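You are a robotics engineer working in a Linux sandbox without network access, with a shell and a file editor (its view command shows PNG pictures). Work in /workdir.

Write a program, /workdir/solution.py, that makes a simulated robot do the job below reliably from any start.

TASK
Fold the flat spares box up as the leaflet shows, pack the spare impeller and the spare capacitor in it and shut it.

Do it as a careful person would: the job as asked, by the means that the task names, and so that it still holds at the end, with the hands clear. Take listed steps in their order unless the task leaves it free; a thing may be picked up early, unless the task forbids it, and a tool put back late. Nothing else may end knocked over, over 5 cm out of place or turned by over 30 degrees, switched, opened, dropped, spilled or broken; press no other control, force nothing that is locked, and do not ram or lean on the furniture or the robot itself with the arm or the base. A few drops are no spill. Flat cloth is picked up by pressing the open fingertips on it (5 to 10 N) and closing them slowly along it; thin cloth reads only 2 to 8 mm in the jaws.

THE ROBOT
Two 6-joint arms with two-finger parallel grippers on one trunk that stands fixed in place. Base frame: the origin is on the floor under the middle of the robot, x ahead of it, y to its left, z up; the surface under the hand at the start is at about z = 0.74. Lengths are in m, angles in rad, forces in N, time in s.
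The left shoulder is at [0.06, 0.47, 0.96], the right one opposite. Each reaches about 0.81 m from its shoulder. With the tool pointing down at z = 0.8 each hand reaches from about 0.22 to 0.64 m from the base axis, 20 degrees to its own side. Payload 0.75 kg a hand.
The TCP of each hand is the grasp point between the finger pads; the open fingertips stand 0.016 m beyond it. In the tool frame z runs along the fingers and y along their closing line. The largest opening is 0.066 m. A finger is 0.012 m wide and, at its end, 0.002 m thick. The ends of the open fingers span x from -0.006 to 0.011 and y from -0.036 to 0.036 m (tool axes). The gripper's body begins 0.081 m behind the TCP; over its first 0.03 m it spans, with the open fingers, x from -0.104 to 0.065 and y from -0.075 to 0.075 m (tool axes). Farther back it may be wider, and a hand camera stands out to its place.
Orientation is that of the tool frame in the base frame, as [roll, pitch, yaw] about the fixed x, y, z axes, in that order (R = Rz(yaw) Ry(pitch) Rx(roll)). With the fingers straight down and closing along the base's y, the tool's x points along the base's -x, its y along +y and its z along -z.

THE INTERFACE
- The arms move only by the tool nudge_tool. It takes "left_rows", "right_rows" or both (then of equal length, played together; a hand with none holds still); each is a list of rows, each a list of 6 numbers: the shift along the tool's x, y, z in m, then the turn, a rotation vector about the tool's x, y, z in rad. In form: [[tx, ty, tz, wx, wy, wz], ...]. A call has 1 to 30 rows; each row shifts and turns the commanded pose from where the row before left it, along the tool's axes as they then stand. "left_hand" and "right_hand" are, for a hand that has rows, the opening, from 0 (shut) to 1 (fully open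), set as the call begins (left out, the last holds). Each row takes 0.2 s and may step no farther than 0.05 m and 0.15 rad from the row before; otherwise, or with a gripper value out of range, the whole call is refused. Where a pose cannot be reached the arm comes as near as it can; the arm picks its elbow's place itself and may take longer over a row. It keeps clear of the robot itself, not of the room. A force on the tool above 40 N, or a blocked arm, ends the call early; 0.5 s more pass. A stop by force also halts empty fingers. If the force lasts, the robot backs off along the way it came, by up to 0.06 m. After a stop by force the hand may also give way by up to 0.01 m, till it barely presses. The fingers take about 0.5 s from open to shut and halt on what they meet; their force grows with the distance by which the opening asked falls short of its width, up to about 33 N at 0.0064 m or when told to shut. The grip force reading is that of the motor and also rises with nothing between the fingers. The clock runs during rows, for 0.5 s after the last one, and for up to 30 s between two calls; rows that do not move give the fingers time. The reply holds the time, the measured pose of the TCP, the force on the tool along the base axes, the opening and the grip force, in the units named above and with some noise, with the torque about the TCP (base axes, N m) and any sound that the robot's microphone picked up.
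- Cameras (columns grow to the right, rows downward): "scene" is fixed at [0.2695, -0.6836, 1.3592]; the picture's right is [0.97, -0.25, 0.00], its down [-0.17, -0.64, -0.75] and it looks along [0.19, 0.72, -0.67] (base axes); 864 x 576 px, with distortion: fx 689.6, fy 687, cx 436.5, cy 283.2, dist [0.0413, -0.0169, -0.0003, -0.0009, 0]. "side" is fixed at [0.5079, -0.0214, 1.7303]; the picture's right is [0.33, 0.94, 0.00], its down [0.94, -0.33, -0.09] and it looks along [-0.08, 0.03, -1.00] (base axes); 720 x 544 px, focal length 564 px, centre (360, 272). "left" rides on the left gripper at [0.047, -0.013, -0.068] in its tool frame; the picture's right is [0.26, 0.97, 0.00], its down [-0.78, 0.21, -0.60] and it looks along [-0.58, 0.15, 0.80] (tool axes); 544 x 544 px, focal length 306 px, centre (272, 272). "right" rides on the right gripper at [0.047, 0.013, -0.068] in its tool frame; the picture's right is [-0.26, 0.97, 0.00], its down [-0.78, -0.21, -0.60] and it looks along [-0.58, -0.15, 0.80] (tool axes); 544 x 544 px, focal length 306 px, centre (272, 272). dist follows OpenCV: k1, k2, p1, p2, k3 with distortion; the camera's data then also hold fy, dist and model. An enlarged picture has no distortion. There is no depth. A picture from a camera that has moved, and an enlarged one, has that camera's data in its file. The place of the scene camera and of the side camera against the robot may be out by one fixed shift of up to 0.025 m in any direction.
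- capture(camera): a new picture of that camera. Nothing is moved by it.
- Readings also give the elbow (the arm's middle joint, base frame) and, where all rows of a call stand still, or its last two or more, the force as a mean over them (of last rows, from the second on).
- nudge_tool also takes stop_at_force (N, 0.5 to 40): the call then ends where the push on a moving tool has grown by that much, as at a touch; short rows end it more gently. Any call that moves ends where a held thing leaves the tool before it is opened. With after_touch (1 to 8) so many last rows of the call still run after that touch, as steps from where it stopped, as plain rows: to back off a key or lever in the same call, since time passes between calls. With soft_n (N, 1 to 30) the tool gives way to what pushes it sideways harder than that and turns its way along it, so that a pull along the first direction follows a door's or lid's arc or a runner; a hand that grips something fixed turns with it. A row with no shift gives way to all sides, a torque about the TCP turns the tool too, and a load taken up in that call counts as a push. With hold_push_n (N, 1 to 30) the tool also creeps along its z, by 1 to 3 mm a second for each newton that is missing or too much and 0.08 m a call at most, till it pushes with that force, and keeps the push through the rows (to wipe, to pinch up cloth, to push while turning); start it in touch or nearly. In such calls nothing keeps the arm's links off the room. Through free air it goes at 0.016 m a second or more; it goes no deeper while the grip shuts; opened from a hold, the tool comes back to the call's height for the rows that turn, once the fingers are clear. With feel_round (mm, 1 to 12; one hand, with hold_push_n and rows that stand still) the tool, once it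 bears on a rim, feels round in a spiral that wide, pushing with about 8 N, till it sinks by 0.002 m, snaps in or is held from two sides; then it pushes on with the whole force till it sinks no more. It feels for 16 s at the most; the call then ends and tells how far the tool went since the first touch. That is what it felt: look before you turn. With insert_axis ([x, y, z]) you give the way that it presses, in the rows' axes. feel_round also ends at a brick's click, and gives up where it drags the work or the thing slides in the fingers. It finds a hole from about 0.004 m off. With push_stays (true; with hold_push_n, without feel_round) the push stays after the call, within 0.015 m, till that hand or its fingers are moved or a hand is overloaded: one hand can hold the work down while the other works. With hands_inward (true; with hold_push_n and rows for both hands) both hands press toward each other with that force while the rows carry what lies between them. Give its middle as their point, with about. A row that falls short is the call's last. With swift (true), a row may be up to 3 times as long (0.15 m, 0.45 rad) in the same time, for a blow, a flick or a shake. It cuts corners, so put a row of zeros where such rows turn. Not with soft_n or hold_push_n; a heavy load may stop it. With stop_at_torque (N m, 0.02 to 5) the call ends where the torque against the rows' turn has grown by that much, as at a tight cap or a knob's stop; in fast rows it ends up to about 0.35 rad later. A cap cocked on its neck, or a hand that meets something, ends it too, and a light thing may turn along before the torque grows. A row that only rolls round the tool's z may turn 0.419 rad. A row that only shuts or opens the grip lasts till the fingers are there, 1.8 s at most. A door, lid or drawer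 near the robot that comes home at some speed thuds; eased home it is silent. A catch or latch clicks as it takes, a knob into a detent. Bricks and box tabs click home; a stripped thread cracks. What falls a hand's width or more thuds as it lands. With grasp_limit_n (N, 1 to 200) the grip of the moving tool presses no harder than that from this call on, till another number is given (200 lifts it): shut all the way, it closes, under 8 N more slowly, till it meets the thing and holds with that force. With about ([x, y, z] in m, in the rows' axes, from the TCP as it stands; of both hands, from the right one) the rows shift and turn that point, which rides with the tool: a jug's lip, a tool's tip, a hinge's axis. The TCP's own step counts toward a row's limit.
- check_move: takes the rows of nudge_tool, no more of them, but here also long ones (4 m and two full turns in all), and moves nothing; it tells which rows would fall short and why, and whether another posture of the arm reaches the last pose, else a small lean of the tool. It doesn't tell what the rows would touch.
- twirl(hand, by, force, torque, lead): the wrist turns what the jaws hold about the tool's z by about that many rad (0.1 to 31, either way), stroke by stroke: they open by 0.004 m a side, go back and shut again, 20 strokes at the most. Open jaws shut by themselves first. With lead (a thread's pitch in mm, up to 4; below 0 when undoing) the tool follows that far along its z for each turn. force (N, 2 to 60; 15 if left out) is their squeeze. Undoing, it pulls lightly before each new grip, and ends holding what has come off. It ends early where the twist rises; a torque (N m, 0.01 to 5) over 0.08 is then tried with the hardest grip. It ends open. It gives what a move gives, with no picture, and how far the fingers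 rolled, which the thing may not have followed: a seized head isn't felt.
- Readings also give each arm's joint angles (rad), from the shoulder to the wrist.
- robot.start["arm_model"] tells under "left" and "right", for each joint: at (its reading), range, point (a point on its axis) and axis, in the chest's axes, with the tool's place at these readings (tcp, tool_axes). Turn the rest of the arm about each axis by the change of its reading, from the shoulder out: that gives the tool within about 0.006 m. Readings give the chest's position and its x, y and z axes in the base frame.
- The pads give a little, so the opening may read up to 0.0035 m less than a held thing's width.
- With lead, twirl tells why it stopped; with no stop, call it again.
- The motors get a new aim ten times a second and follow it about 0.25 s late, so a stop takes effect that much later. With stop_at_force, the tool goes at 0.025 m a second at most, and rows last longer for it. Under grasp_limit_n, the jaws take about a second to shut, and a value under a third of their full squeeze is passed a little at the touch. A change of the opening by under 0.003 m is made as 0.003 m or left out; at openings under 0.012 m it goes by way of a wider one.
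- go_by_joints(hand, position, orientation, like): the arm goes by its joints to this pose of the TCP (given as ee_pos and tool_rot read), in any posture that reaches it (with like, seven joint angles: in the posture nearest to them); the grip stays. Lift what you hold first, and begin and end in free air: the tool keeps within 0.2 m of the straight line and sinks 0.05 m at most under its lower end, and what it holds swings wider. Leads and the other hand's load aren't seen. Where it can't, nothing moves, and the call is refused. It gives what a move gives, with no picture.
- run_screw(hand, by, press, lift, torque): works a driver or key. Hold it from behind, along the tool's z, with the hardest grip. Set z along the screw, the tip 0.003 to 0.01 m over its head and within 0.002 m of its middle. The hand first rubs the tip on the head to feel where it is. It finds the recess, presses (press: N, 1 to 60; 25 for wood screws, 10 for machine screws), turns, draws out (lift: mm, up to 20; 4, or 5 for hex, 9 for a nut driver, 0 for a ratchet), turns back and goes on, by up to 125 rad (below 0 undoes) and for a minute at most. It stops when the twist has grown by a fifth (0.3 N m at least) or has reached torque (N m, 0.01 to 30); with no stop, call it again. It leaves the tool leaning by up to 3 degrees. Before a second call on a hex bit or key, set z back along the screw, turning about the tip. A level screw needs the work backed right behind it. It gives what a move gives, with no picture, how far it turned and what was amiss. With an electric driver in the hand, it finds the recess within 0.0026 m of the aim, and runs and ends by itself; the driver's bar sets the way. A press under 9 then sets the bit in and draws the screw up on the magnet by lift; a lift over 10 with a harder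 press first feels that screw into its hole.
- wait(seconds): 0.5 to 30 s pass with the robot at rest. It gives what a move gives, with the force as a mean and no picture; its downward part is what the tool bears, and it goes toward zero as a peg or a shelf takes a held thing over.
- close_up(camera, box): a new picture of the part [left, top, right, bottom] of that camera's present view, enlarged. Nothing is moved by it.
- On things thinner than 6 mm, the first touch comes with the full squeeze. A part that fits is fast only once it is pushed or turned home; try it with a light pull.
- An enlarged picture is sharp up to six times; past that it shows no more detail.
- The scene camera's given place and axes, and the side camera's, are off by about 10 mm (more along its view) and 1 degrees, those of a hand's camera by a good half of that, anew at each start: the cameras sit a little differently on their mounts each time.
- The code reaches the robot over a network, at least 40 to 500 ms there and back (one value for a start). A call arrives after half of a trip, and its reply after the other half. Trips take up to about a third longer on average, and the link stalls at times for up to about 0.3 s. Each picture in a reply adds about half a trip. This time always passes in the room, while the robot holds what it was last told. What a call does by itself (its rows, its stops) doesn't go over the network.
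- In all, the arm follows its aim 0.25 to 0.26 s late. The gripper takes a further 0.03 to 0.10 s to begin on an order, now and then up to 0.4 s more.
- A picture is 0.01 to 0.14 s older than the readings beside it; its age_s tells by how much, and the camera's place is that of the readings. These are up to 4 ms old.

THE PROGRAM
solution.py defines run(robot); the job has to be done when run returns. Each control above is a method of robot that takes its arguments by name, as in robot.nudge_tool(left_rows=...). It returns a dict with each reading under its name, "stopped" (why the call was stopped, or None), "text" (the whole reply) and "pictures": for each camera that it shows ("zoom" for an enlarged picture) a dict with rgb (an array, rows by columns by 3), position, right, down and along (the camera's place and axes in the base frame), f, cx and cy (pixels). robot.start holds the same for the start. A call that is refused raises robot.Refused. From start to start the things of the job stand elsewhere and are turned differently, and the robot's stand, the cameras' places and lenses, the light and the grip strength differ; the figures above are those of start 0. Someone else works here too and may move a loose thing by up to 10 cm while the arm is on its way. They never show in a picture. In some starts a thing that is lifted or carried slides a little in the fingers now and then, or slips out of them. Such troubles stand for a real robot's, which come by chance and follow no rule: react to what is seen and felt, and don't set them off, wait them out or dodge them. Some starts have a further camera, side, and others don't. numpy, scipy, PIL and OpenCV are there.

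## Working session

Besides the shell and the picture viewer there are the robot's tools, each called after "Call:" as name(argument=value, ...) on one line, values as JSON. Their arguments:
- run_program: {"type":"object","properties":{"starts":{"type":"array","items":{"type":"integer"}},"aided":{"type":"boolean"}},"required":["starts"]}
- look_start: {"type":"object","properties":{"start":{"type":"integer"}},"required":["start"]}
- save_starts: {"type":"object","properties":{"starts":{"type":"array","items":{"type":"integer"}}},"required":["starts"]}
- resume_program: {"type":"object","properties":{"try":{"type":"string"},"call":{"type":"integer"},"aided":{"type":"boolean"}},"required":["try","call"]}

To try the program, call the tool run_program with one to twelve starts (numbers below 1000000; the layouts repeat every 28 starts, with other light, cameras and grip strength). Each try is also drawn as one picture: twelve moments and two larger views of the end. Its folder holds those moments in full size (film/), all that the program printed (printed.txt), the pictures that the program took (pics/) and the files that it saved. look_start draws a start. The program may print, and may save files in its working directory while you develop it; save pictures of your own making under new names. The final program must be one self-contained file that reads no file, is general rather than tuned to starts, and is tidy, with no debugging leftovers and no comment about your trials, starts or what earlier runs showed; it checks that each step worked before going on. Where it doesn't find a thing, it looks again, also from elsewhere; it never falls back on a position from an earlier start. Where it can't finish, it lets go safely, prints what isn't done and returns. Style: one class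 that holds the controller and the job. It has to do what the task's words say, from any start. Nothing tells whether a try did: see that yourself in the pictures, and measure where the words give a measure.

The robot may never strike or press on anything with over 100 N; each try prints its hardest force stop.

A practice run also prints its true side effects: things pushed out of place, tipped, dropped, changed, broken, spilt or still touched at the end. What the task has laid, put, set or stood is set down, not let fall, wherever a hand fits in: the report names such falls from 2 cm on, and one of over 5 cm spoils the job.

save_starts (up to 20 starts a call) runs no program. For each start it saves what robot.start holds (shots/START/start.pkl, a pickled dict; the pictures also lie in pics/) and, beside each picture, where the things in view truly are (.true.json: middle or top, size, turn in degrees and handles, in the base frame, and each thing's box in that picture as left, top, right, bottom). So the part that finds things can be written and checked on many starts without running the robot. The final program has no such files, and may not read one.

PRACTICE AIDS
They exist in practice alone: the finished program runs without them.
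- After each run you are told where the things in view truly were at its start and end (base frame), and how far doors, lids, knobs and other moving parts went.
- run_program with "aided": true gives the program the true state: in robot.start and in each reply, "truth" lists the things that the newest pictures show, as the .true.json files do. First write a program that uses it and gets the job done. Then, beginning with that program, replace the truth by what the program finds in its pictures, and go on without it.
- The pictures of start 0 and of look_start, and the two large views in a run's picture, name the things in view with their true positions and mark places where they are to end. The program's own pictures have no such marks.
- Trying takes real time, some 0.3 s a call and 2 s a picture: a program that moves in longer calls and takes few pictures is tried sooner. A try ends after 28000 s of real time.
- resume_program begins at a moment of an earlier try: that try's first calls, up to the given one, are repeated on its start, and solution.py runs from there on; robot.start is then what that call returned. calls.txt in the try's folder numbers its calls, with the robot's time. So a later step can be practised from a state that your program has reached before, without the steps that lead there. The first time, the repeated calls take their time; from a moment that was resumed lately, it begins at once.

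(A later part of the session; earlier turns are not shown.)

```bash
cd /workdir; ls; ls dev; cat dev/base.py; cat dev/ctl2.py; cat dev/sk.py; cat dev/e11.py
```

```text
dev
pics
runs
shots
solution.py
start0
tmp
base.py
ctl.py
ctl2.py
e1.py
e10.py
e11.py
e2.py
e3.py
e4.py
e5.py
e6.py
e7.py
e8.py
e9.py
fing.py
jd.py
kin.py
last.sh
mk.sh
mont.py
off.py
sk.py
vis.py
import numpy as np, pickle
from PIL import Image
from scipy.spatial.transform import Rotation as Rot
np.set_printoptions(precision=4,suppress=True,linewidth=200)
def unit(v): v=np.asarray(v,float); return v/np.linalg.norm(v)
def rv(v): return Rot.from_rotvec(v).as_matrix()
def logR(R): return Rot.from_matrix(R).as_rotvec()
def frame(z,y):
    z=unit(z); y=np.asarray(y,float); y=unit(y-z*(y@z)); return np.column_stack([np.cross(y,z),y,z])
DOWN=frame([0,0,-1],[0,1,0])
H=('left','right')
LOG=open('log.txt','w')
_print=print
def print(*a): _print(*a,file=LOG,flush=True)
DATA=[]
class X:
    def __init__(s,robot):
        s.r=robot; s.last=robot.start; s.truth={}; s.n=0
        s.cmd={h:s.pose(h) for h in H}; s.note(robot.start)
    def note(s,r):
        if 'left_ee_pos' in r: s.last=r
        for t in r.get('truth',[]) or []: s.truth[t['name'].replace('flat spares box','').strip()]=t
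        return r
    def pose(s,h):
        return np.array(s.last[h+'_ee_pos'],float),Rot.from_euler('xyz',s.last[h+'_tool_rot']).as_matrix()
    def rows(s,h,path,n):
        p,R=s.cmd[h]; out=[]
        for q,Q in path:
            out.append(list(map(float,np.r_[R.T@(q-p),logR(R.T@Q)]))); p,R=q,Q
        return out
    def line(s,h,p1,R1,n):
        p,R=s.cmd[h]; w=logR(R.T@R1)
        return [(p+(p1-p)*k/n,R@rv(w*k/n)) for k in range(1,n+1)]
    def play(s,paths,grip={},tag='',**kw):
        n=max(len(v) for v in paths.values())
        for a in range(0,n,30):
            args=dict(kw)
            for h,v in paths.items():
                v=v+[v[-1]]*(n-len(v)); v=v[a:a+30]
                args[h+'_rows']=s.rows(h,v,n); s.cmd[h]=v[-1]
                if h in grip: args[h+'_hand']=grip[h]
            r=s.note(s.r.nudge_tool(**args))
            if r['stopped']:
                print('STOP',r['stopped'][:110])
                for h in paths: s.cmd[h]=s.pose(h)
                break
        s.show(paths,tag)
        return r
    def show(s,hs,tag=''):
        r=s.last
        DATA.append(({k:v for k,v in r.items() if k not in('pictures','text')},dict(s.cmd),tag)); pickle.dump(DATA,open('data.pkl','wb'))
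        for h in hs:
            p,R=s.pose(h); q,Q=s.cmd[h]
            print(f"{r['clock']:.1f} {tag} {h[0]} p",np.round(p*1000,1),'e',np.round((p-q)*1000,1),'er',np.round(np.degrees(logR(R@Q.T)),1),'F',r[h+'_force'],'g',r[h+'_finger_gap'],r[h+'_finger_force'],'q',np.round(r[h+'_joint angles'],2)[[0,1,3,4,5,6]])
        ex=[l for l in r['text'].split('\n') if not l.startswith(('left_','right_','left joints','right joints','chest','clock','stops so','stopped in'))]
        if ex: print('   TEXT',ex)
    def go(s,grip={},step=0.03,turn=0.12,tag='',hold=0,kw={},**goals):
        n=1
        for h,(p1,R1) in goals.items():
            p,R=s.cmd[h]
            n=max(n,int(np.ceil(np.linalg.norm(p1-p)/step)),int(np.ceil(np.linalg.norm(logR(R.T@R1))/turn)))
        paths={h:s.line(h,np.array(p1,float),R1,n) for h,(p1,R1) in goals.items()}
        for h in paths: paths[h]+=[paths[h][-1]]*hold
        return s.play(paths,grip,tag,**kw)
    def snap(s,cam,name=None):
        r=s.note(s.r.capture(camera=cam)); p=r['pictures'][cam]
        if name: Image.fromarray(p['rgb']).save(name+'.png')
        return p
    def zoom(s,cam,P,half,name=None):
        c=s.r.start['pictures'].get(cam) or s.snap(cam)
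        d=np.array(P)-c['position']; z=d@c['along']
        u=c['cx']+c['f']*(d@c['right'])/z; v=c['cy']+c['f']*(d@c['down'])/z; k=c['f']*half/z
        Hh,W=c['rgb'].shape[:2]
        box=[int(max(0,u-k*W/Hh)),int(max(0,v-k)),int(min(W,u+k*W/Hh)),int(min(Hh,v+k))]
        r=s.note(s.r.close_up(camera=cam,box=box)); p=r['pictures']['zoom']
        if name:
            Image.fromarray(p['rgb']).save(name+'.png'); pickle.dump({k:v for k,v in p.items() if k!='rgb'},open(name+'.pkl','wb'))
        return p
    def angles(s):
        return {k:v['now'] for k,v in s.truth.items() if 'now' in v and abs(v["now"])>2}
def boxframe(x):
    t=x.truth['']; a=np.radians(t['yaw']); o=np.array(t['centre'],float); o[2]=0.74
    return o,rv([0,0,a])
def tipoff(gap,side): return np.array([0,side*(gap/2+0.001),0.016])
def tilted(az,tilt,roll=0.0):
    """tool z leans toward azimuth az by tilt from straight down; roll 0: tool y horizontal, tool x toward the back"""
    a=np.radians(az); t=np.radians(tilt)
    z=np.array([np.cos(a)*np.sin(t),np.sin(a)*np.sin(t),-np.cos(t)])
    return frame(z,[-np.sin(a),np.cos(a),0])@rv([0,0,np.radians(roll)])

def touch(x,h,depth=0.03,f=5,d=(0,0,-1)):
    p,R=x.cmd[h]
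    r=x.go(**{h:(p+np.array(d)*depth,R)},step=0.003,kw={'stop_at_force':f},tag='touch')
    return x.pose(h)[0]
def st(x,tag=''):
    t=x.truth['']; print('     ',tag,x.angles(),t['centre'],t['yaw'],t['tilt'])
NOMR={'left':np.array([[0.2558,-0.7759,-0.5767],[0.9667,0.2053,0.1526],[0,-0.5966,0.8026]]),'right':np.array([[-0.2558,-0.7759,-0.5767],[0.9667,-0.2053,-0.1526],[0,-0.5966,0.8026]])}
NOMT={'left':np.array([0.0474,-0.0127,-0.0675]),'right':np.array([0.0475,0.0126,-0.0683])}
for _h in NOMR: _u,_,_v=np.linalg.svd(NOMR[_h]); NOMR[_h]=_u@_v
PLAY=np.array([0.004,0.018,0.007,0.006,0.007,0.009]); KP=np.array([200.,285,400,70,300,19])
def jac(h,q):
    p,R=fk(h,q); J=np.zeros((6,6))
    for i in range(6):
        d=np.zeros(6); d[i]=1e-5; p2,R2=fk(h,q+d); J[:3,i]=(p2-p)/1e-5; J[3:,i]=logR(R2@R.T)/1e-5
    return J
def ikn(h,p,R,near):
    best=None
    for f in (False,True):
        q=ik(h,p,R,f)
        if q is None: raise RuntimeError(f'out of reach {h} {p}')
        for j in (3,5): q[j]+=2*np.pi*np.round((near[j]-q[j])/(2*np.pi))
        if best is None or np.abs(q-near).sum()<np.abs(best-near).sum(): best=q
    return best
def TIP(side=0,gap=0.0,lean=0): return np.array([0.002-0.005*np.sign(lean),side*gap/2,0.016])
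def tool(y,lean=0,roll=0):
    """fingers down, tool y at azimuth y (deg); lean about tool y (+: tips toward tool +x), then roll about the horizontal tool x (+: +y finger goes down)"""
    a=np.radians(y); return frame([0,0,-1],[np.cos(a),np.sin(a),0])@Rx(np.radians(roll))@Ry(np.radians(lean))
class C(X):
    """goals are in the box frame (mm); B[h]=(origin,R) of the box in that arm's readings"""
    def __init__(s,robot):
        super().__init__(robot)
        s.q={}; s.way={}; s.force={}; s.tip={h:TIP() for h in H}; s.bias={h:np.array([0,0.015,0,0.004,0.003,0]) for h in H}
        s.B={h:boxframe(s) for h in H}; s.mount={}
        for h in H: s.sync(h)
    def aim(s,h):
        p,R=fk(h,s.q[h]); o,B=s.B[h]; return B.T@(p+R@s.tip[h]-o)*1000,B.T@R
    def at(s,h):
        p,R=s.pose(h); o,B=s.B[h]; return B.T@(p+R@s.tip[h]-o)*1000,B.T@R
    def solve(s,h,p,R,near=None,flip=False):
        o,B=s.B[h]; R=B@R; p=o+B@np.array(p,float)/1000-R@s.tip[h]
        return ik(h,p,R,flip) if near is None else ikn(h,p,R,near)
    def follow(s,qs,force={},grip={},tag='',free=False,**kw):
        paths={}
        for h,Q in qs.items():
            out=[]; f0=s.force[h]; f1=np.array(force.get(h,f0),float)
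            for k,q in enumerate(Q):
                s.way[h]=np.clip(s.way[h]+(q-s.q[h])/0.002,-1,1); s.q[h]=q
                f=s.B[h][1]@(f0+(f1-f0)*(k+1)/len(Q))
                qc=q+s.way[h]*PLAY-s.bias[h]+(jac(h,q)[:3].T@f)/KP
                if np.any(qc<QLO) or np.any(qc>QHI): print('LIMIT',h,qc)
                out.append(fk(h,qc))
            s.force[h]=f1; paths[h]=out
        n=max(len(v) for v in paths.values())
        for h in paths: paths[h]+=[paths[h][-1]]*(n-len(paths[h]))
        cur={h:s.cmd[h] for h in paths}; out={h:[] for h in paths}
        for k in range(n):
            m=max(max(np.linalg.norm(paths[h][k][0]-cur[h][0])/0.048,np.linalg.norm(logR(cur[h][1].T@paths[h][k][1]))/0.145) for h in paths); m=max(1,int(np.ceil(m)))
            for h in paths:
                (p,R),(p1,R1)=cur[h],paths[h][k]; w=logR(R.T@R1)
                out[h]+=[(p+(p1-p)*i/m,R@rv(w*i/m)) for i in range(1,m+1)]; cur[h]=paths[h][k]
        r=s.play(out,{h:g/66. for h,g in grip.items()},tag,**kw)
        if r['stopped']:
            for h in qs: s.q[h]=ikn(h,*s.pose(h),joints(s,h)); s.way[h]=np.zeros(6); s.force[h]=np.zeros(3)
        elif free:
            for h in qs:
                e=ikn(h,*s.pose(h),s.q[h])-s.q[h]; s.bias[h]+=0.6*np.clip(e,-.02,.02)*(abs(s.q[h][4])>0.25 or np.array([1,1,1,0,1,0]))
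        if 'out of reach' in r['text']: raise SystemExit('short')
        return r
    def sync(s,h,lift=0.0):
        p,R=s.pose(h); p=p+[0,0,lift]
        s.note(s.r.go_by_joints(hand=h,position=list(map(float,p)),orientation=list(map(float,Rot.from_matrix(R).as_euler('xyz'))),like=list(map(float,s.last[h+'_joint angles']))))
        s.cmd[h]=(p,R); s.q[h]=ikn(h,p,R,joints(s,h)); s.way[h]=np.zeros(6); s.force[h]=np.zeros(3)
    def show(s,hs,tag=''):
        r=s.last
        DATA.append(({k:v for k,v in r.items() if k not in('pictures','text')},dict(s.cmd),tag,dict(s.q))); pickle.dump(DATA,open('data.pkl','wb'))
        for h in (hs if tag is not None else []):
            p,R=s.at(h); q,Q=s.aim(h)
            print(f"{tag} {h[0]}",np.round(p).astype(int),'e',np.round(p-q).astype(int),round(np.degrees(np.linalg.norm(logR(R@Q.T))),1),'F',np.round(s.B[h][1].T@r[h+'_force']).astype(int),'g',round(r[h+'_finger_gap']*1000,1),round(r[h+'_finger_force']),end_info(s))
        ex=[l for l in r['text'].split('\n') if not l.startswith(('left_','right_','left joints','right joints','chest','clock','stops so','stopped in'))]
        if ex: print('   TEXT',ex)
    def mv(s,step=20,turn=0.1,hold=0,force={},grip={},tag='',free=False,kw={},**goals):
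        goals={h:(g if isinstance(g,list) else [g]) for h,g in goals.items()}
        qs={h:[] for h in goals}; cur={h:s.aim(h) for h in goals}; near=dict(s.q)
        for k in range(max(len(g) for g in goals.values())):
            nxt={h:g[min(k,len(g)-1)] for h,g in goals.items()}
            nxt={h:(cur[h][0] if p is None else np.array(p,float),cur[h][1] if R is None else R) for h,(p,R) in nxt.items()}
            n=max(max(1,int(np.ceil(np.linalg.norm(nxt[h][0]-cur[h][0])/step)),int(np.ceil(np.linalg.norm(logR(cur[h][1].T@nxt[h][1]))/turn))) for h in goals)
            for h in goals:
                (p,R),(p1,R1)=cur[h],nxt[h]; w=logR(R.T@R1)
                for i in range(1,n+1):
                    near[h]=s.solve(h,p+(p1-p)*i/n,R@rv(w*i/n),near[h]); qs[h].append(near[h])
            cur=nxt
        for h in qs: qs[h]+=[qs[h][-1]]*hold
        return s.follow(qs,force,grip,tag,free,**kw)
    def jmv(s,grip={},tag='j',flip={},**goals):
        q1={h:s.solve(h,p,R,None,flip.get(h,False)) for h,(p,R) in goals.items()}
        n=int(max(np.max(np.abs(q1[h]-s.q[h])/[0.06,0.06,0.08,0.12,0.12,0.14]) for h in goals))+1
        return s.follow({h:[s.q[h]+(q1[h]-s.q[h])*i/n for i in range(1,n+1)] for h in goals},{h:np.zeros(3) for h in goals},grip,tag,True)
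    def calib(s,h):
        c=s.snap(h); d,_,rms=fit_mount(c,NOMR[h],NOMT[h],s.last[h+'_finger_gap']); s.mount[h]=(rv(d[:3])@NOMR[h],NOMT[h]+d[3:]); print('mount',h,d,rms)
    def look(s,h,name=None):
        c=s.snap(h); R=camR(c)@NOMR[h].T; p=np.array(c['position'])-R@NOMT[h]; Rc=R@s.mount[h][0]; pc=p+R@s.mount[h][1]; o,B=s.B[h]
        R1,t1,qual=fit_flat(c,Rc.T@B,Rc.T@(o-pc)); o1,B1=pc+Rc@t1,Rc@R1
        if name: Image.fromarray(overlay(c,R1,t1)).save(name+'.png')
        a0=s.at(h)[0]
        if qual['n']>40: s.B[h]=(o1,B1)
        keep(s,h)
        if name or qual['n']<60 or qual['share']<0.7: print('look',h,qual['n'],qual['share'],'moved',np.round(s.at(h)[0]-a0,1),np.round(np.degrees(logR(B1.T@B)),1))
def end_info(s):
    t=s.truth['']; A=s.angles(); old=getattr(s,'oldA',{}); s.oldA=A; ch=' '.join(f"{''.join(w[0] for w in k.split())}={A.get(k,0):.0f}" for k in {**A,**old} if abs(A.get(k,0)-old.get(k,0))>1)
    return f"| {ch} @{[int(v*1000) for v in t['centre']]} {t['yaw']:.0f} {t['tilt']}"
def true_box(x):
    o,B=boxframe(x); t=x.truth
    return o,B
def keep(x,h):
    o,B=true_box(x); o1,B1=x.B[h]; x.corr=getattr(x,'corr',{}); x.corr[h]=(o1-B1@B.T@o,B1@B.T)
def retruth(x):
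    o,B=true_box(x)
    for h,(t,R) in x.corr.items(): x.B[h]=(t+R@o,R@B)
def gap(x,h): return x.last[h+'_finger_gap']
def drag(x,goal=(0.41,-0.05,0.0)):
    spot={'right':np.array([0,-115.,0]),'left':np.array([0,190.,0])}; R={'right':tool(180,-15),'left':tool(0,-15)}
    for h in H: x.tip[h]=TIP(0,0,-1)
    x.jmv(grip={h:66 for h in H},**{h:(spot[h]+[0,0,70],R[h]) for h in H},tag=None)
    for h in H:
        if h not in x.mount: x.calib(h)
        x.look(h)
    x.mv(grip={h:0 for h in H},free=True,**{h:(spot[h]+[0,0,14],None) for h in H},tag=None)
    x.mv(step=4,force={h:[0,0,-11] for h in H},**{h:(spot[h]+[0,0,3],None) for h in H},tag='press')
    o,B=true_box(x); t=B.T@(np.array([*goal[:2],.74])-o)*1000; a=goal[2]-np.arctan2(B[1,0],B[0,0])
    x.mv(step=8,**{h:[(t*k+Rz(a*k)@spot[h]+[0,0,3],R[h]) for k in np.linspace(0,1,5)[1:]] for h in H},tag='drag')
    x.mv(step=5,force={h:[0,0,0] for h in H},**{h:(x.aim(h)[0]+[0,0,12],None) for h in H},tag=None)
    x.mv(free=True,grip={h:66 for h in H},**{h:(x.aim(h)[0]+[0,0,70],None) for h in H},tag='up')
    retruth(x)
def fold(x,h,P,o,L,yaz,lean=0,over=46):
    P=np.array([*P,0.]); o=np.array([*o,0.]); ax=np.cross(o,[0,0,1]); R0=tool(yaz,lean); sg=-np.sign(R0[:,1]@o)
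    def R(a): return rv(ax*np.radians(a))@R0
    def pt(d,z): return P+o*d+[0,0,z]
    def width(g,a=None,**kw):
        p=x.aim(h)[0]; x.tip[h]=TIP(sg,g/1000,lean); x.mv(**{h:(p,None if a is None else R(a))},grip={h:g},**kw)
    g=L+18.5; x.tip[h]=TIP(sg,g/1000,lean); print('fold',P,o)
    x.jmv(**{h:(pt(-12,80),R(-4))},grip={h:g},tag=None)
    x.mv(**{h:(pt(-12,25),R(-4))},free=True,tag=None); x.look(h)
    x.mv(**{h:(pt(-12,10),R(-4))},free=True,step=5,tag=None)
    x.mv(**{h:(pt(-12,3),None)},step=3,hold=1,force={h:[0,0,-14]},tag='press')
    width(L+9,-3,step=2,tag='near')
    for k,top in enumerate((4,46,46,46)):
        x.mv(**{h:(None,None)},hold=2,grip={h:0},kw={'grasp_limit_n':9.5},tag='close')
        if gap(x,h)<0.012: break
        x.tip[h]=TIP(sg,gap(x,h),lean)
        if k==0: x.mv(**{h:(None,R(top))},turn=0.015,tag='roll')
        else:
            for a in (12,28,top): x.mv(**{h:(None,R(a))},turn=0.05,tag='roll')
        x.tip[h]=TIP(sg,gap(x,h),lean)
        if gap(x,h)<0.012: break
        if k: x.mv(**{h:(None,R(28))},turn=0.08,tag='back')
        width(L+14,step=2,hold=1,tag='open')
        x.mv(**{h:(None,R(-2))},turn=0.08,tag='back')
    x.tip[h]=TIP(0,0,lean)
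    x.mv(**{h:(None,R(over))},turn=0.06,force={h:[0,0,-2]},tag='over')
    x.mv(**{h:(None,R(-12))},turn=0.08,force={h:[0,0,0]},tag='back')
    x.mv(**{h:(None,None)},hold=3,grip={h:30},tag='open')
    x.mv(**{h:(x.aim(h)[0]+o*12+[0,0,80],R(0))},tag='up'); retruth(x)
def run(robot):
    x=C(robot); drag(x)
    x.mv(left=([0,330,200],None),tag=None,free=True)
    fold(x,'right',(-96.5,-50),(-1,0),47.5,180,0)
    fold(x,'right',(96.5,-50),(1,0),47.5,180,-20)
    x.mv(right=([0,-200,200],None),tag=None,free=True)
    fold(x,'left',(0,266.5),(0,1),38.5,90,0)
```

View /workdir/start0/pics/000_scene.png

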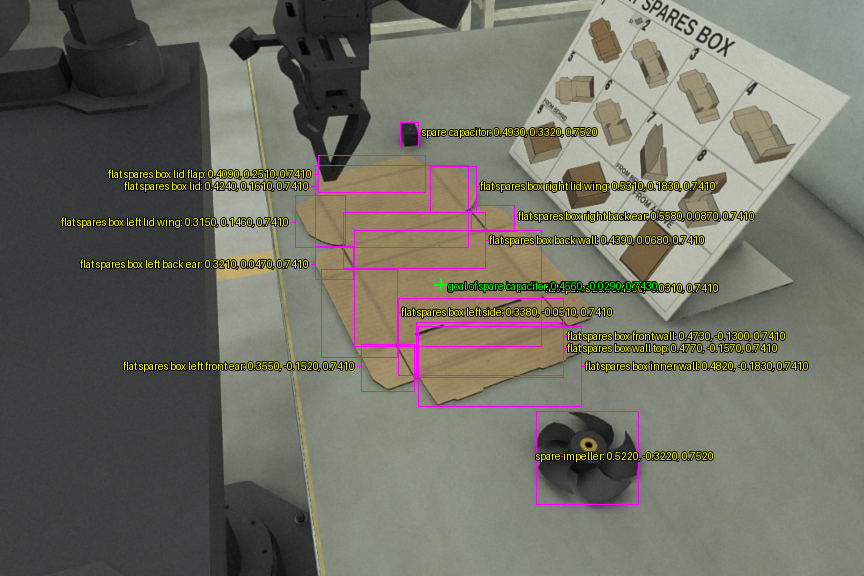

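```bash
cd /workdir/dev; for f in e2 e3 e4 e5 e6 e7; do echo "== $f"; head -c 1800 $f.py; done; ls ../runs
```

```text
== e2
def run(robot):
    x=X(robot); o,B=boxframe(x)
    W=lambda a,b,c: o+B@np.array([a,b,c])/1000
    RL=tilted(-55,15)
    tl=tipoff(0,0)
    x.go(left=(W(0,20,60)-RL@tl,RL),right=(np.array([0.35,-0.28,0.95]),DOWN),grip={'left':0},tag='over')
    for z in (10,-15):
        x.go(left=(W(0,20,z)-RL@tl,RL),tag=f'z{z}')
    o,B=boxframe(x)
    RR=tilted(76,52,-90)
    side=-1 if RR[2,1]>0 else 1
    tr=tipoff(0.066,side)
    jgo(x,'right',W(0,-200,70)-RR@tr,RR)
    for z in (10,0,-5,-10,-15):
        x.go(right=(W(0,-200,z)-RR@tr,RR),tag=f'z{z}')
    x.snap('right','h0')
    for y in (-190,-180,-175,-170,-165,-160):
        x.go(right=(W(0,y,-12)-RR@tr,RR),tag=f'y{y}'); print(x.angles(),x.truth['']['centre'])
    x.snap('right','h1')
    for z in (0,5,10,15,20,30):
        x.go(right=(W(0,-160,z)-RR@tr,RR),tag=f'z{z}'); print(x.angles(),x.truth['']['centre'])
        if z in(10,30): x.snap('right',f'h2_{z}')
== e3
def run(robot):
    x=X(robot); o,B=boxframe(x)
    W=lambda a,b,c: o+B@np.array([a,b,c])/1000
    RL=tilted(-70,35)
    tl=tipoff(0,0)
    RR=tilted(10,8,90)
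    side=-1 if RR[2,1]>0 else 1
    tr=tipoff(0.066,side)
    print(ik('right',W(-160,-40,40)-RR@tr,RR))
    x.go(left=(W(-30,55,60)-RL@tl,RL),right=(np.array([0.32,-0.2,0.9]),RR),grip={'left':0},tag='over')
    x.go(left=(W(-30,55,20)-RL@tl,RL))
    p=touch(x,'left',0.035)
    x.go(left=(p+[0,0,-0.018],RL),tag='press'); st(x)
    o,B=boxframe(x)
    x.go(right=(W(-156,-40,50)-RR@tr,RR),tag='over')
    x.go(right=(W(-156,-40,20)-RR@tr,RR),tag='over')
    p=touch(x,'right',0.035)
    z0=(p+RR@tr)[2]-0.74; print('z0',z0)
    x.snap('right','h0'); x.zoom('scene',W(-120,-40,20),0.07,'s0')
    x.go(right=(W(-156,-40,z0*1000-5)-RR@tr,RR),tag='down'); st(x)
    for a in (-148,-143,-138):
        x.go(right=(W(a,-40,z0*1000-5)-RR@tr,RR),tag=f'x{a}'); st(x)
    x.snap('right','h1'); x.zoom('scene',W(-120,-40,20),0.07,'s1')
    for a in (5,10,20,30,45,60,75,90,105,120):
        r=40; t=np.radians(a)
        x.go(right=(W(-96.5-r*np.cos(t),-40,z0*1000+r*np.sin(t)+2)-RR@tr,RR),tag=f'a{a}',step=0.004); st(x)
        if a in(20,60,120): x.snap('right',f'h2_{a}'); x.zoom('scene',W(-120,-40,20),0.07,f's2_{a}')
    x.go(right=(W(-120,-40,100)-RR@tr,RR),tag='up'); st(x)
    for i in range(3): x.note(robot.wait(seconds=3)); x.snap('scene'); st(x)
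== e4
def run(robot):
    x=C(robot); o,B=boxframe(x); x.loc=(o,B)
    W=lambda a,b,c: o+B@np.array([a,b,c])/1000
    RL=rv(B[:,0]*np.radians(-16))@tilted(33+180,6,90); RR=tilted(33,6,90); Y=30
    x.jmv(left=(W(160,Y,120),RL),right=(W(-160,Y,120),RR),grip={'left':0,'right':0})
    def both(a,z,tag,**k): x.mv(left=(W(a,Y,z+zl),RL),right=(W(-a,Y,z+zr),RR),tag=tag,**k); st(x)
    zl=zr=0
    both(160,20,'over')
    z=x.land(H)
    for h in H: x.setz(h,z[h],2)
    zl=z['left']*1000-740; zr=z['right']*1000-740
    for a in (148,142,136): both(a,0,f'x{a}',step=0.004)
    x.zoom('scene',W(0,Y,20),0.17,'s0')
    for h in H: x.force[h]=np.zeros(3)
    for a,z in ((135,5),(134,12),(131,22),(126,30),(120,37),(110,42),(100,43),(90,41)):
        both(a,z,f'a{a}',step=0.003)
        if a in (131,110,90): x.zoom('scene',W(0,Y,20),0.17,f's{a}')
    both(150,80,'up')
    for i in range(2): x.note(robot.wait(seconds=5)); x.snap('scene'); st(x)
== e5
def run(robot):
    x=X(robot)
    rng=np.random.default_rng(1)
    poses={'left':[(np.array([0.36,0.14,0.87]),tilted(-50,15,0)),(np.array([0.36,0.25,0.85]),tilted(-90,20,90))],
           'right':[(np.array([0.40,-0.12,0.87]),tilted(50,20,0)),(np.array([0.33,-0.25,0.85]),tilted(90,20,-90))]}
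    for k in range(2):
        x.go(left=poses['left'][k],right=poses['right'][k],tag='pose')
        q0={h:ik(h,*poses[h][k]) for h in H}
        for j in range(6):
            for s in (0.05,0.03,0.01,-0.01,-0.05,0):
                d=np.zeros(6); d[j]=s*(1 if j<3 else 2)
                x.go(**{h:fk(h,q0[h]+d) for h in H},tag=f'k{k}j{j} {s}',step=0.01,turn=0.04)
                if s in (0.05,-0.05) and k==0:
                    for h in H: p=x.snap(h); pickle.dump((p,x.last[h+'_ee_pos'],x.last[h+'_tool_rot']),open(f'c_{h}_{k}_{j}_{s}.pkl','wb'))
== e6
def run(robot):
    x=C(robot); h='right'
    x.jmv(left=([-60,330,250],tool(80)),right=([-119,0,70],tool(180)))
    x.calib(h); x.look(h,'a')
    for tr,(fz,sq) in enumerate(((12,55),(20,53))):
        x.tip[h]=TIP(-1,0.066); R0=tool(180,0,3.5)
        x.mv(right=([-86,0,30],R0),free=True,grip={h:66}); x.look(h,'b')
        x.mv(right=([-86,0,18],R0),free=True,step=5); x.look(h)
        x.mv(right=([-86,0,3],R0),step=3,tag='down')
        x.mv(right=(None,None),hold=3,force={h:[0,0,-fz]},tag='press'); x.look(h,f'c{tr}')
        x.zoom('scene',x.B[h][0]+x.B[h][1]@[-.12,0,0.01],0.05,f'z{tr}_0')
        for g in (60,sq):
            x.mv(right=(None,None),hold=3,grip={h:g},tag=f'close {g}')
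        x.tip[h]=TIP(-1,sq/1000)
        for a in (0,-4,-8,-12,-18,-24):
            x.mv(right=(None,tool(180,0,a)),turn=0.02,tag=f'roll {a}',grip={h:sq})
            if a in(0,-12,-24): x.zoom('scene',x.B[h][0]+x.B[h][1]@[-.12,0,0.01],0.05,f'z{tr}_{-a+1}')
        x.mv(right=(None,None),hold=3,grip={h:66},tag='open')
        x.mv(right=(x.aim(h)[0]+[0,0,60],None),force={h:[0,0,0]},tag='up')
        if x.angles(): break
== e7
def run(robot):
    x=C(robot); h='right'
    x.jmv(left=([-60,330,250],tool(80)),right=([-119,0,70],tool(180)))
    x.calib(h); x.look(h,'a')
    def z(n,y=0): x.zoom('scene',x.B[h][0]+x.B[h][1]@[-.125,y,0.01],0.04,n)
    def place(p,R0,g=66):
        x.tip[h]=TIP(-1,g/1000)
        x.mv(right=([*p,30],R0),free=True,grip={h:g},tag=None); x.look(h)
        x.mv(right=([*p,16],R0),free=True,step=5,tag=None); x.look(h)
        x.mv(right=([*p,8],R0),free=True,step=5,tag=None)
    R0=tool(180,0,4)
    place([-81,0],R0)
    x.mv(right=([-81,0,3],R0),step=3,hold=2,force={h:[0,0,-12]},tag='press')
    for g in (60,57,54,51,48):
        x.mv(right=(None,None),hold=3,grip={h:g},tag=f'close {g}')
    z('z0')
    x.mv(right=(x.aim(h)[0]+[0,0,30],None),force={h:[0,0,0]},step=3,tag='up')
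    place([-81,0],R0)
    x.mv(right=([-81,0,3],R0),step=3,hold=2,force={h:[0,0,-12]},tag='press')
    x.mv(right=(None,None),hold=3,grip={h:0},kw={'grasp_limit_n':10},tag=f'close')
    for a in (3,2,1,0,-2,-6):
        x.mv(right=(None,tool(180,0,a)),turn=0.02,tag=f'roll {a}')
    z('z1')
    x.mv(right=(x.aim(h)[0]+[0,0,30],None),force={h:[0,0,0]},step=3,grip={h:50},kw={'grasp_limit_n':200},tag='up')
    R0=tool(180,0,0)
    place([-99,-130],R0,50); z('z2',-.13)
    x.mv(right=([-99,-130,0],R0),step=3,hold=2,force={h:[0,0,-3]},tag='press'); z('z3',-.13)
    x.mv(right=(None,None),hold=5,grip={h:0},kw={'grasp_limit_n':15},tag=f'close'); z('z4',-.13)
    x.tip[h]=TIP(); p=x.aim(h)[0]
    for k in (3,6,10,20,30):
        x.mv(right=(p+[0,0,k],None),force={h:[0,0,0]},step=3,tag=f'up {k}')
    z('z5',-.13); x.snap('scene','s')
    x.mv(right=(None,None),hold=3,grip={h:50},tag=f'open')
    x.mv(right=(p+[0,0,70],None),tag='up')
002_start0
003_start0
004_start0
005_start5
006_start5
007_start0
008_start4
009_start0
010_start4
011_start11
012_start0
013_start0
014_start5
015_start5
016_start5
017_start5
018_start5
019_start5
020_start5
021_start0
022_start0
```

```bash
cd /workdir/dev; cat kin.py vis.py fing.py; cat mk.sh last.sh
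```

```text
L1,A1,L2,L3=np.hypot(0.3,0.06),np.arctan2(0.06,0.3),0.3,0.2
QLO=np.array([-3.054,-1.815,0.035,-3.054,-1.833,-3.054]); QHI=np.array([3.054,1.222,3.107,3.054,2.199,3.054])
MIR=np.diag([1.,-1,1])
def Rz(a): c,s=np.cos(a),np.sin(a); return np.array([[c,-s,0],[s,c,0],[0,0,1]])
def Ry(a): c,s=np.cos(a),np.sin(a); return np.array([[c,0,s],[0,1,0],[-s,0,c]])
def Rx(a): c,s=np.cos(a),np.sin(a); return np.array([[1,0,0],[0,c,-s],[0,s,c]])
SH=np.array([0.06,-0.47,0.96])
def fk(h,q,full=False):
    e=SH+Rz(q[0])@Ry(q[1]+A1)@[0,0,L1]; F=Rz(q[0])@Ry(q[1]+q[2]); w=e+F@[0,0,L2]
    R=F@Rz(q[3])@Ry(q[4])@Rz(q[5]); p=w+R@[0,0,L3]
    if h=='left': p,R,e,w=MIR@p,MIR@R@MIR,MIR@e,MIR@w
    return (p,R,e,w) if full else (p,R)
def ik(h,p,R,flip=False):
    if h=='left': p,R=MIR@p,MIR@R@MIR
    w=p-R[:,2]*L3-SH; d=np.linalg.norm(w)
    if d>L1+L2-1e-4: return None
    q1=np.arctan2(w[1],w[0]); a=np.arctan2(np.hypot(w[0],w[1]),w[2])
    up=a-np.arccos((L1*L1+d*d-L2*L2)/(2*L1*d)); fo=a+np.arccos((L2*L2+d*d-L1*L1)/(2*L2*d))
    M=(Rz(q1)@Ry(fo)).T@R; s=-1 if flip else 1
    q5=s*np.arccos(np.clip(M[2,2],-1,1)); q4=np.arctan2(s*M[1,2],s*M[0,2]); q6=np.arctan2(s*M[2,1],-s*M[2,0])
    return np.array([q1,up-A1,fo-up+A1,q4,q5,q6])
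def joints(x,h): return np.array(x.last[h+'_joint angles'])[[0,1,3,4,5,6]]
def jgo(x,h,p,R,flip=False,tag='j'):
    q=ik(h,p,R,flip)
    r=x.note(x.r.go_by_joints(hand=h,position=list(map(float,p)),orientation=list(map(float,Rot.from_matrix(R).as_euler('xyz'))),like=list(map(float,np.insert(q,2,0)))))
    x.cmd[h]=(p,R); x.show([h],tag)
import cv2
TH=0.0029
HALF=[(0,-175.6),(37,-175.6),(38,-178.5),(69.5,-178.5),(70.6,-175.6),(90.8,-175.6),(94,-130.4),(94,-123.7),(98,-123.7),None,
      (100.4,-123.7),(100.4,-132.8),(132.5,-132.8),(142.3,-113.6),(142.3,-73.3),(144,-73.3),(144,73.3),(142.3,73.3),(142.3,109),(132.3,127.8),(100.4,127.8),(100.4,75),None,
      (96.7,75),(96.7,123.4),None,(92.8,130.5),(98,132),(109,141.5),(121,155.5),(131.4,172),(131.4,244),(92.8,259.5),(92.8,266.5),(87.2,266.5),(76.2,305),(0,305)]
def outline():
    segs=[]
    for a,b in zip(HALF,HALF[1:]):
        if a and b: segs+=[(a,b),((-b[0],b[1]),(-a[0],a[1]))]
    for s in (1,-1):
        x0,x1=sorted((35.3*s,72.5*s)); c=[(x0,-72.6),(x0,-67.7),(x1,-67.7),(x1,-72.6)]
        segs+=[(c[i],c[(i+1)%4]) for i in range(4)]
    P=[];T=[]
    for a,b in segs:
        a,b=np.array(a)/1000,np.array(b)/1000; L=np.linalg.norm(b-a)
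        if L<0.004: continue
        n=max(1,int(L/0.005))
        for i in range(n): P.append([*(a+(b-a)*(i+.5)/n),TH]); T.append([*((b-a)/L),0])
    return np.array(P),np.array(T)
OP,OT=outline(); ON=np.c_[OT[:,1],-OT[:,0],0*OT[:,0]]
def camR(c): 
    R=np.column_stack([c['right'],c['down'],c['along']]); u,_,v=np.linalg.svd(R); return u@v
def proj(c,Pc):
    z=np.maximum(Pc[...,2],1e-3); a,b=Pc[...,0]/z,Pc[...,1]/z
    if 'dist' in c:
        k1,k2,p1,p2,k3=c['dist']; r=np.minimum(a*a+b*b,1.5); g=1+k1*r+k2*r*r+k3*r**3
        a,b=a*g+2*p1*a*b+p2*(r+2*a*a),b*g+p1*(r+2*b*b)+2*p2*a*b
    return np.stack([c['cx']-.5+c['f']*a,c['cy']-.5+c.get('fy',c['f'])*b],-1)
def samp(img,uv):
    sh=uv.shape[:-1]; m=uv.reshape(-1,2).astype('f4'); n=len(m); w=1024; m=np.vstack([m,np.zeros((-n%w,2),'f4')]).reshape(-1,w,2)
    o=cv2.remap(img,m[...,0],m[...,1],cv2.INTER_LINEAR,borderMode=cv2.BORDER_CONSTANT,borderValue=0)
    return o.reshape(-1,*img.shape[2:])[:n].reshape(sh+img.shape[2:])
def brown(rgb):
    f=cv2.GaussianBlur(rgb.astype('f4'),(0,0),0.7); s=f.sum(2)+30
    return (f[...,0]-f[...,2])/s,s/3
def fit_flat(c,R,t,sig=(0.08,0.015)):
    """R,t: box frame to camera frame. returns refined R,t and quality"""
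    ch,lum=brown(c['rgb']); R0,t0=R.copy(),t.copy()
    hi=np.percentile(ch,95); known=(lum>0.45*np.median(lum[ch>0.8*hi])).astype('f4')
    red=ch*lum; red/=np.median(red[ch>0.8*hi])
    valid=cv2.morphologyEx(known,cv2.MORPH_CLOSE,np.ones((13,13),'u1')); valid=cv2.erode(valid,np.ones((5,5),'u1'),borderValue=0)
    # coarse: shift and turn in the table plane
    best=(-1e9,)
    soft=np.clip(red,0,1)
    for a in np.radians(np.arange(-9,9.1,1.5)):
        g=np.arange(-0.045,0.046,0.003); d=np.stack(np.meshgrid(g,g,[0.]),-1).reshape(-1,1,3)
        P=OP[::3]@Rz(a).T+d; N=ON[::3]@Rz(a).T*0.005
        ui,uo=proj(c,(P-N)@R.T+t),proj(c,(P+N)@R.T+t)
        sc=((samp(soft,ui)-samp(soft,uo))*samp(valid,ui)*samp(valid,uo)).sum(1); k=np.argmax(sc)
        if sc[k]>best[0]: best=(sc[k],a,d[k,0])
    R,t=R@Rz(best[1]),t+R@best[2]
    for rng in (16,12,8,5,3,3,2):
        Pc=OP@R.T+t; uv=proj(c,Pc); n=proj(c,Pc+OT@R.T*1e-4)-uv; n=np.c_[-n[:,1],n[:,0]]; n/=np.linalg.norm(n,axis=1,keepdims=True)+1e-12
        n*=np.sign(((proj(c,Pc+ON@R.T*1e-4)-uv)*n).sum(1))[:,None]
        k=np.arange(-rng-1,rng+1.1,0.5); S=uv[:,None]+k[None,:,None]*n[:,None]
        v=samp(red,S); g=v[:,:-4]-v[:,4:]; kk=k[2:-2]; ok=(samp(valid,S).min(1)>0.5)&(Pc[:,2]>0.03)
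        i=np.argmax(g*np.exp(-0.5*(kk/rng)**2*0.6),1); gm=g[np.arange(len(i)),i]
        w=np.clip(g-0.6*gm[:,None],0,None)*(np.abs(kk-kk[i][:,None])<2); off=(w*kk).sum(1)/(w.sum(1)+1e-9)
        seen=ok.sum(); ok&=gm>0.15
        if ok.sum()<20: return R,t,dict(n=0,share=0,rms=9)
        tgt=uv+off[:,None]*n
        for it in range(4):
            def res(R,t): return ((proj(c,OP[ok]@R.T+t)-tgt[ok])*n[ok]).sum(1)
            r=res(R,t); J=np.stack([(res(rv(e[:3])@R,rv(e[:3])@t+e[3:])-r)/1e-5 for e in np.eye(6)*1e-5],1)
            w=1/(1+(r/(0.25*rng))**2); dR=R@R0.T; pr=np.r_[logR(dR),t-dR@t0]; Wp=np.diag(np.repeat(sig,3)**-2.)*(0.25*rng)**2*4
            d=-np.linalg.solve(J.T@(J*w[:,None])+Wp,J.T@(w*r)+Wp@pr); R,t=rv(d[:3])@R,rv(d[:3])@t+d[3:]
    good=np.abs(r)<1.2
    return R,t,dict(n=int(good.sum()),share=round(good.sum()/seen,2),rms=round(float(np.sqrt(np.mean(r[good]**2))),2))
def overlay(c,R,t,P=OP):
    im=np.ascontiguousarray(c['rgb']).copy(); Pc=P@R.T+t
    for u in proj(c,Pc[Pc[:,2]>0.02]):
        if np.abs(u).max()<3000: cv2.circle(im,(int(round(u[0])),int(round(u[1]))),1,(255,0,0),-1)
    return im
FP=np.array([0.007,-0.0028,0.0,0.0023,0.016,0.3468,0.0925,0.2081,0.4163])
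def finger_lines(g,P=None):
    xa,xb,ya,yc,z,ax,ay,cx,cy=FP if P is None else P
    pts=[];tan=[];mid=[]
    for s in (1,-1):
        A=np.array([xa,s*(g/2+ya),z]);B=np.array([xb,s*(g/2+ya),z]);Cc=np.array([xa,s*(g/2+yc),z])
        for p,d,ks in ((B,np.array([-ax,s*ay,-1]),np.linspace(.002,.035,12)),(Cc,np.array([cx,s*cy,-1]),np.linspace(.002,.035,12)),(A,B-A,np.linspace(.12,.88,10))):
            for k in ks:
                q=p+d*k; pts.append(q); tan.append(unit(d)); mid.append([0,s*(g/2+0.001+0.25*(z-q[2]+.003)),q[2]-.003])
    return np.array(pts),np.array(tan),np.array(mid)
def nominal(c,p,R): return R.T@camR(c),R.T@(np.array(c['position'])-p)
def finger_edges(c,Rc,t,g,rng,P=None):
    lum=np.log(cv2.GaussianBlur(c['rgb'].astype('f4'),(0,0),0.6).mean(2)+25)
    X,T,M=finger_lines(g,P); uv=proj(c,(X-t)@Rc); n=proj(c,(X+T*1e-4-t)@Rc)-uv; n=np.c_[-n[:,1],n[:,0]]; n/=np.linalg.norm(n,axis=1,keepdims=True)
    n*=np.sign(((uv-proj(c,(M-t)@Rc))*n).sum(1))[:,None]
    k=np.arange(-rng-1,rng+1.1,0.5); v=np.exp(samp(lum,uv[:,None]+k[None,:,None]*n[:,None])); gr=(v[:,4:]-v[:,:-4])/v.max(1,keepdims=True); kk=k[2:-2]
    i=np.argmax(gr,1); gm=gr[np.arange(len(i)),i]
    w=np.clip(gr-0.5*gm[:,None],0,None)*(np.abs(kk-kk[i][:,None])<2.5); off=(w*kk).sum(1)/(w.sum(1)+1e-9)
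    return uv+off[:,None]*n,n,(gm>0.12)&(uv.min(1)>rng+2)&(uv.max(1)<541-rng)
def fit_mount(c,Rc,t,g,P=None):
    lum=np.log(cv2.GaussianBlur(c['rgb'].astype('f4'),(0,0),1.5).mean(2)+25)
    X,T,M=finger_lines(g,P); a=np.arange(-0.018,0.0181,0.001); D=np.stack(np.meshgrid(a,a,a[::2]),-1).reshape(-1,1,3)@Rc.T
    uv=proj(c,(X-t)@Rc); n=proj(c,(X+T*1e-4-t)@Rc)-uv; n=np.c_[-n[:,1],n[:,0]]; n/=np.linalg.norm(n,axis=1,keepdims=True)
    n*=np.sign(((uv-proj(c,(M-t)@Rc))*n).sum(1))[:,None]
    U=proj(c,(X-t-D)@Rc); ins=(U.min(-1)>6)&(U.max(-1)<537)
    sc=(np.clip(samp(lum,U+3*n)-samp(lum,U-3*n),-.2,.5)*ins).sum(1); d=np.r_[0,0,0,D[np.argmax(sc),0]]
    for rng in (10,6,4,3):
        tgt,n,ok=finger_edges(c,rv(d[:3])@Rc,t+d[3:],g,rng,P)
        def res(d): return ((proj(c,(X-t-d[3:])@rv(d[:3])@Rc)-tgt)*n).sum(1)[ok]
        for it in range(3):
            r=res(d); J=np.stack([(res(d+e)-r)/1e-6 for e in np.eye(6)*1e-6],1); w=1/(1+(r/(0.25*rng))**2); Wp=np.diag(np.repeat([0.008,0.005],3)**-2.)*1.0
            d=d-np.linalg.solve(J.T@(J*w[:,None])+Wp,J.T@(w*r)+Wp@d)
    return d,(tgt,n,ok&(np.abs(np.where(ok,1,0))>0)),float(np.sqrt(np.median(r**2)))
#!/bin/sh
cd /workdir/dev; cat "$@" > ../solution.py
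#!/bin/sh
ls -d /workdir/runs/* | tail -${1:-1} | head -1
```

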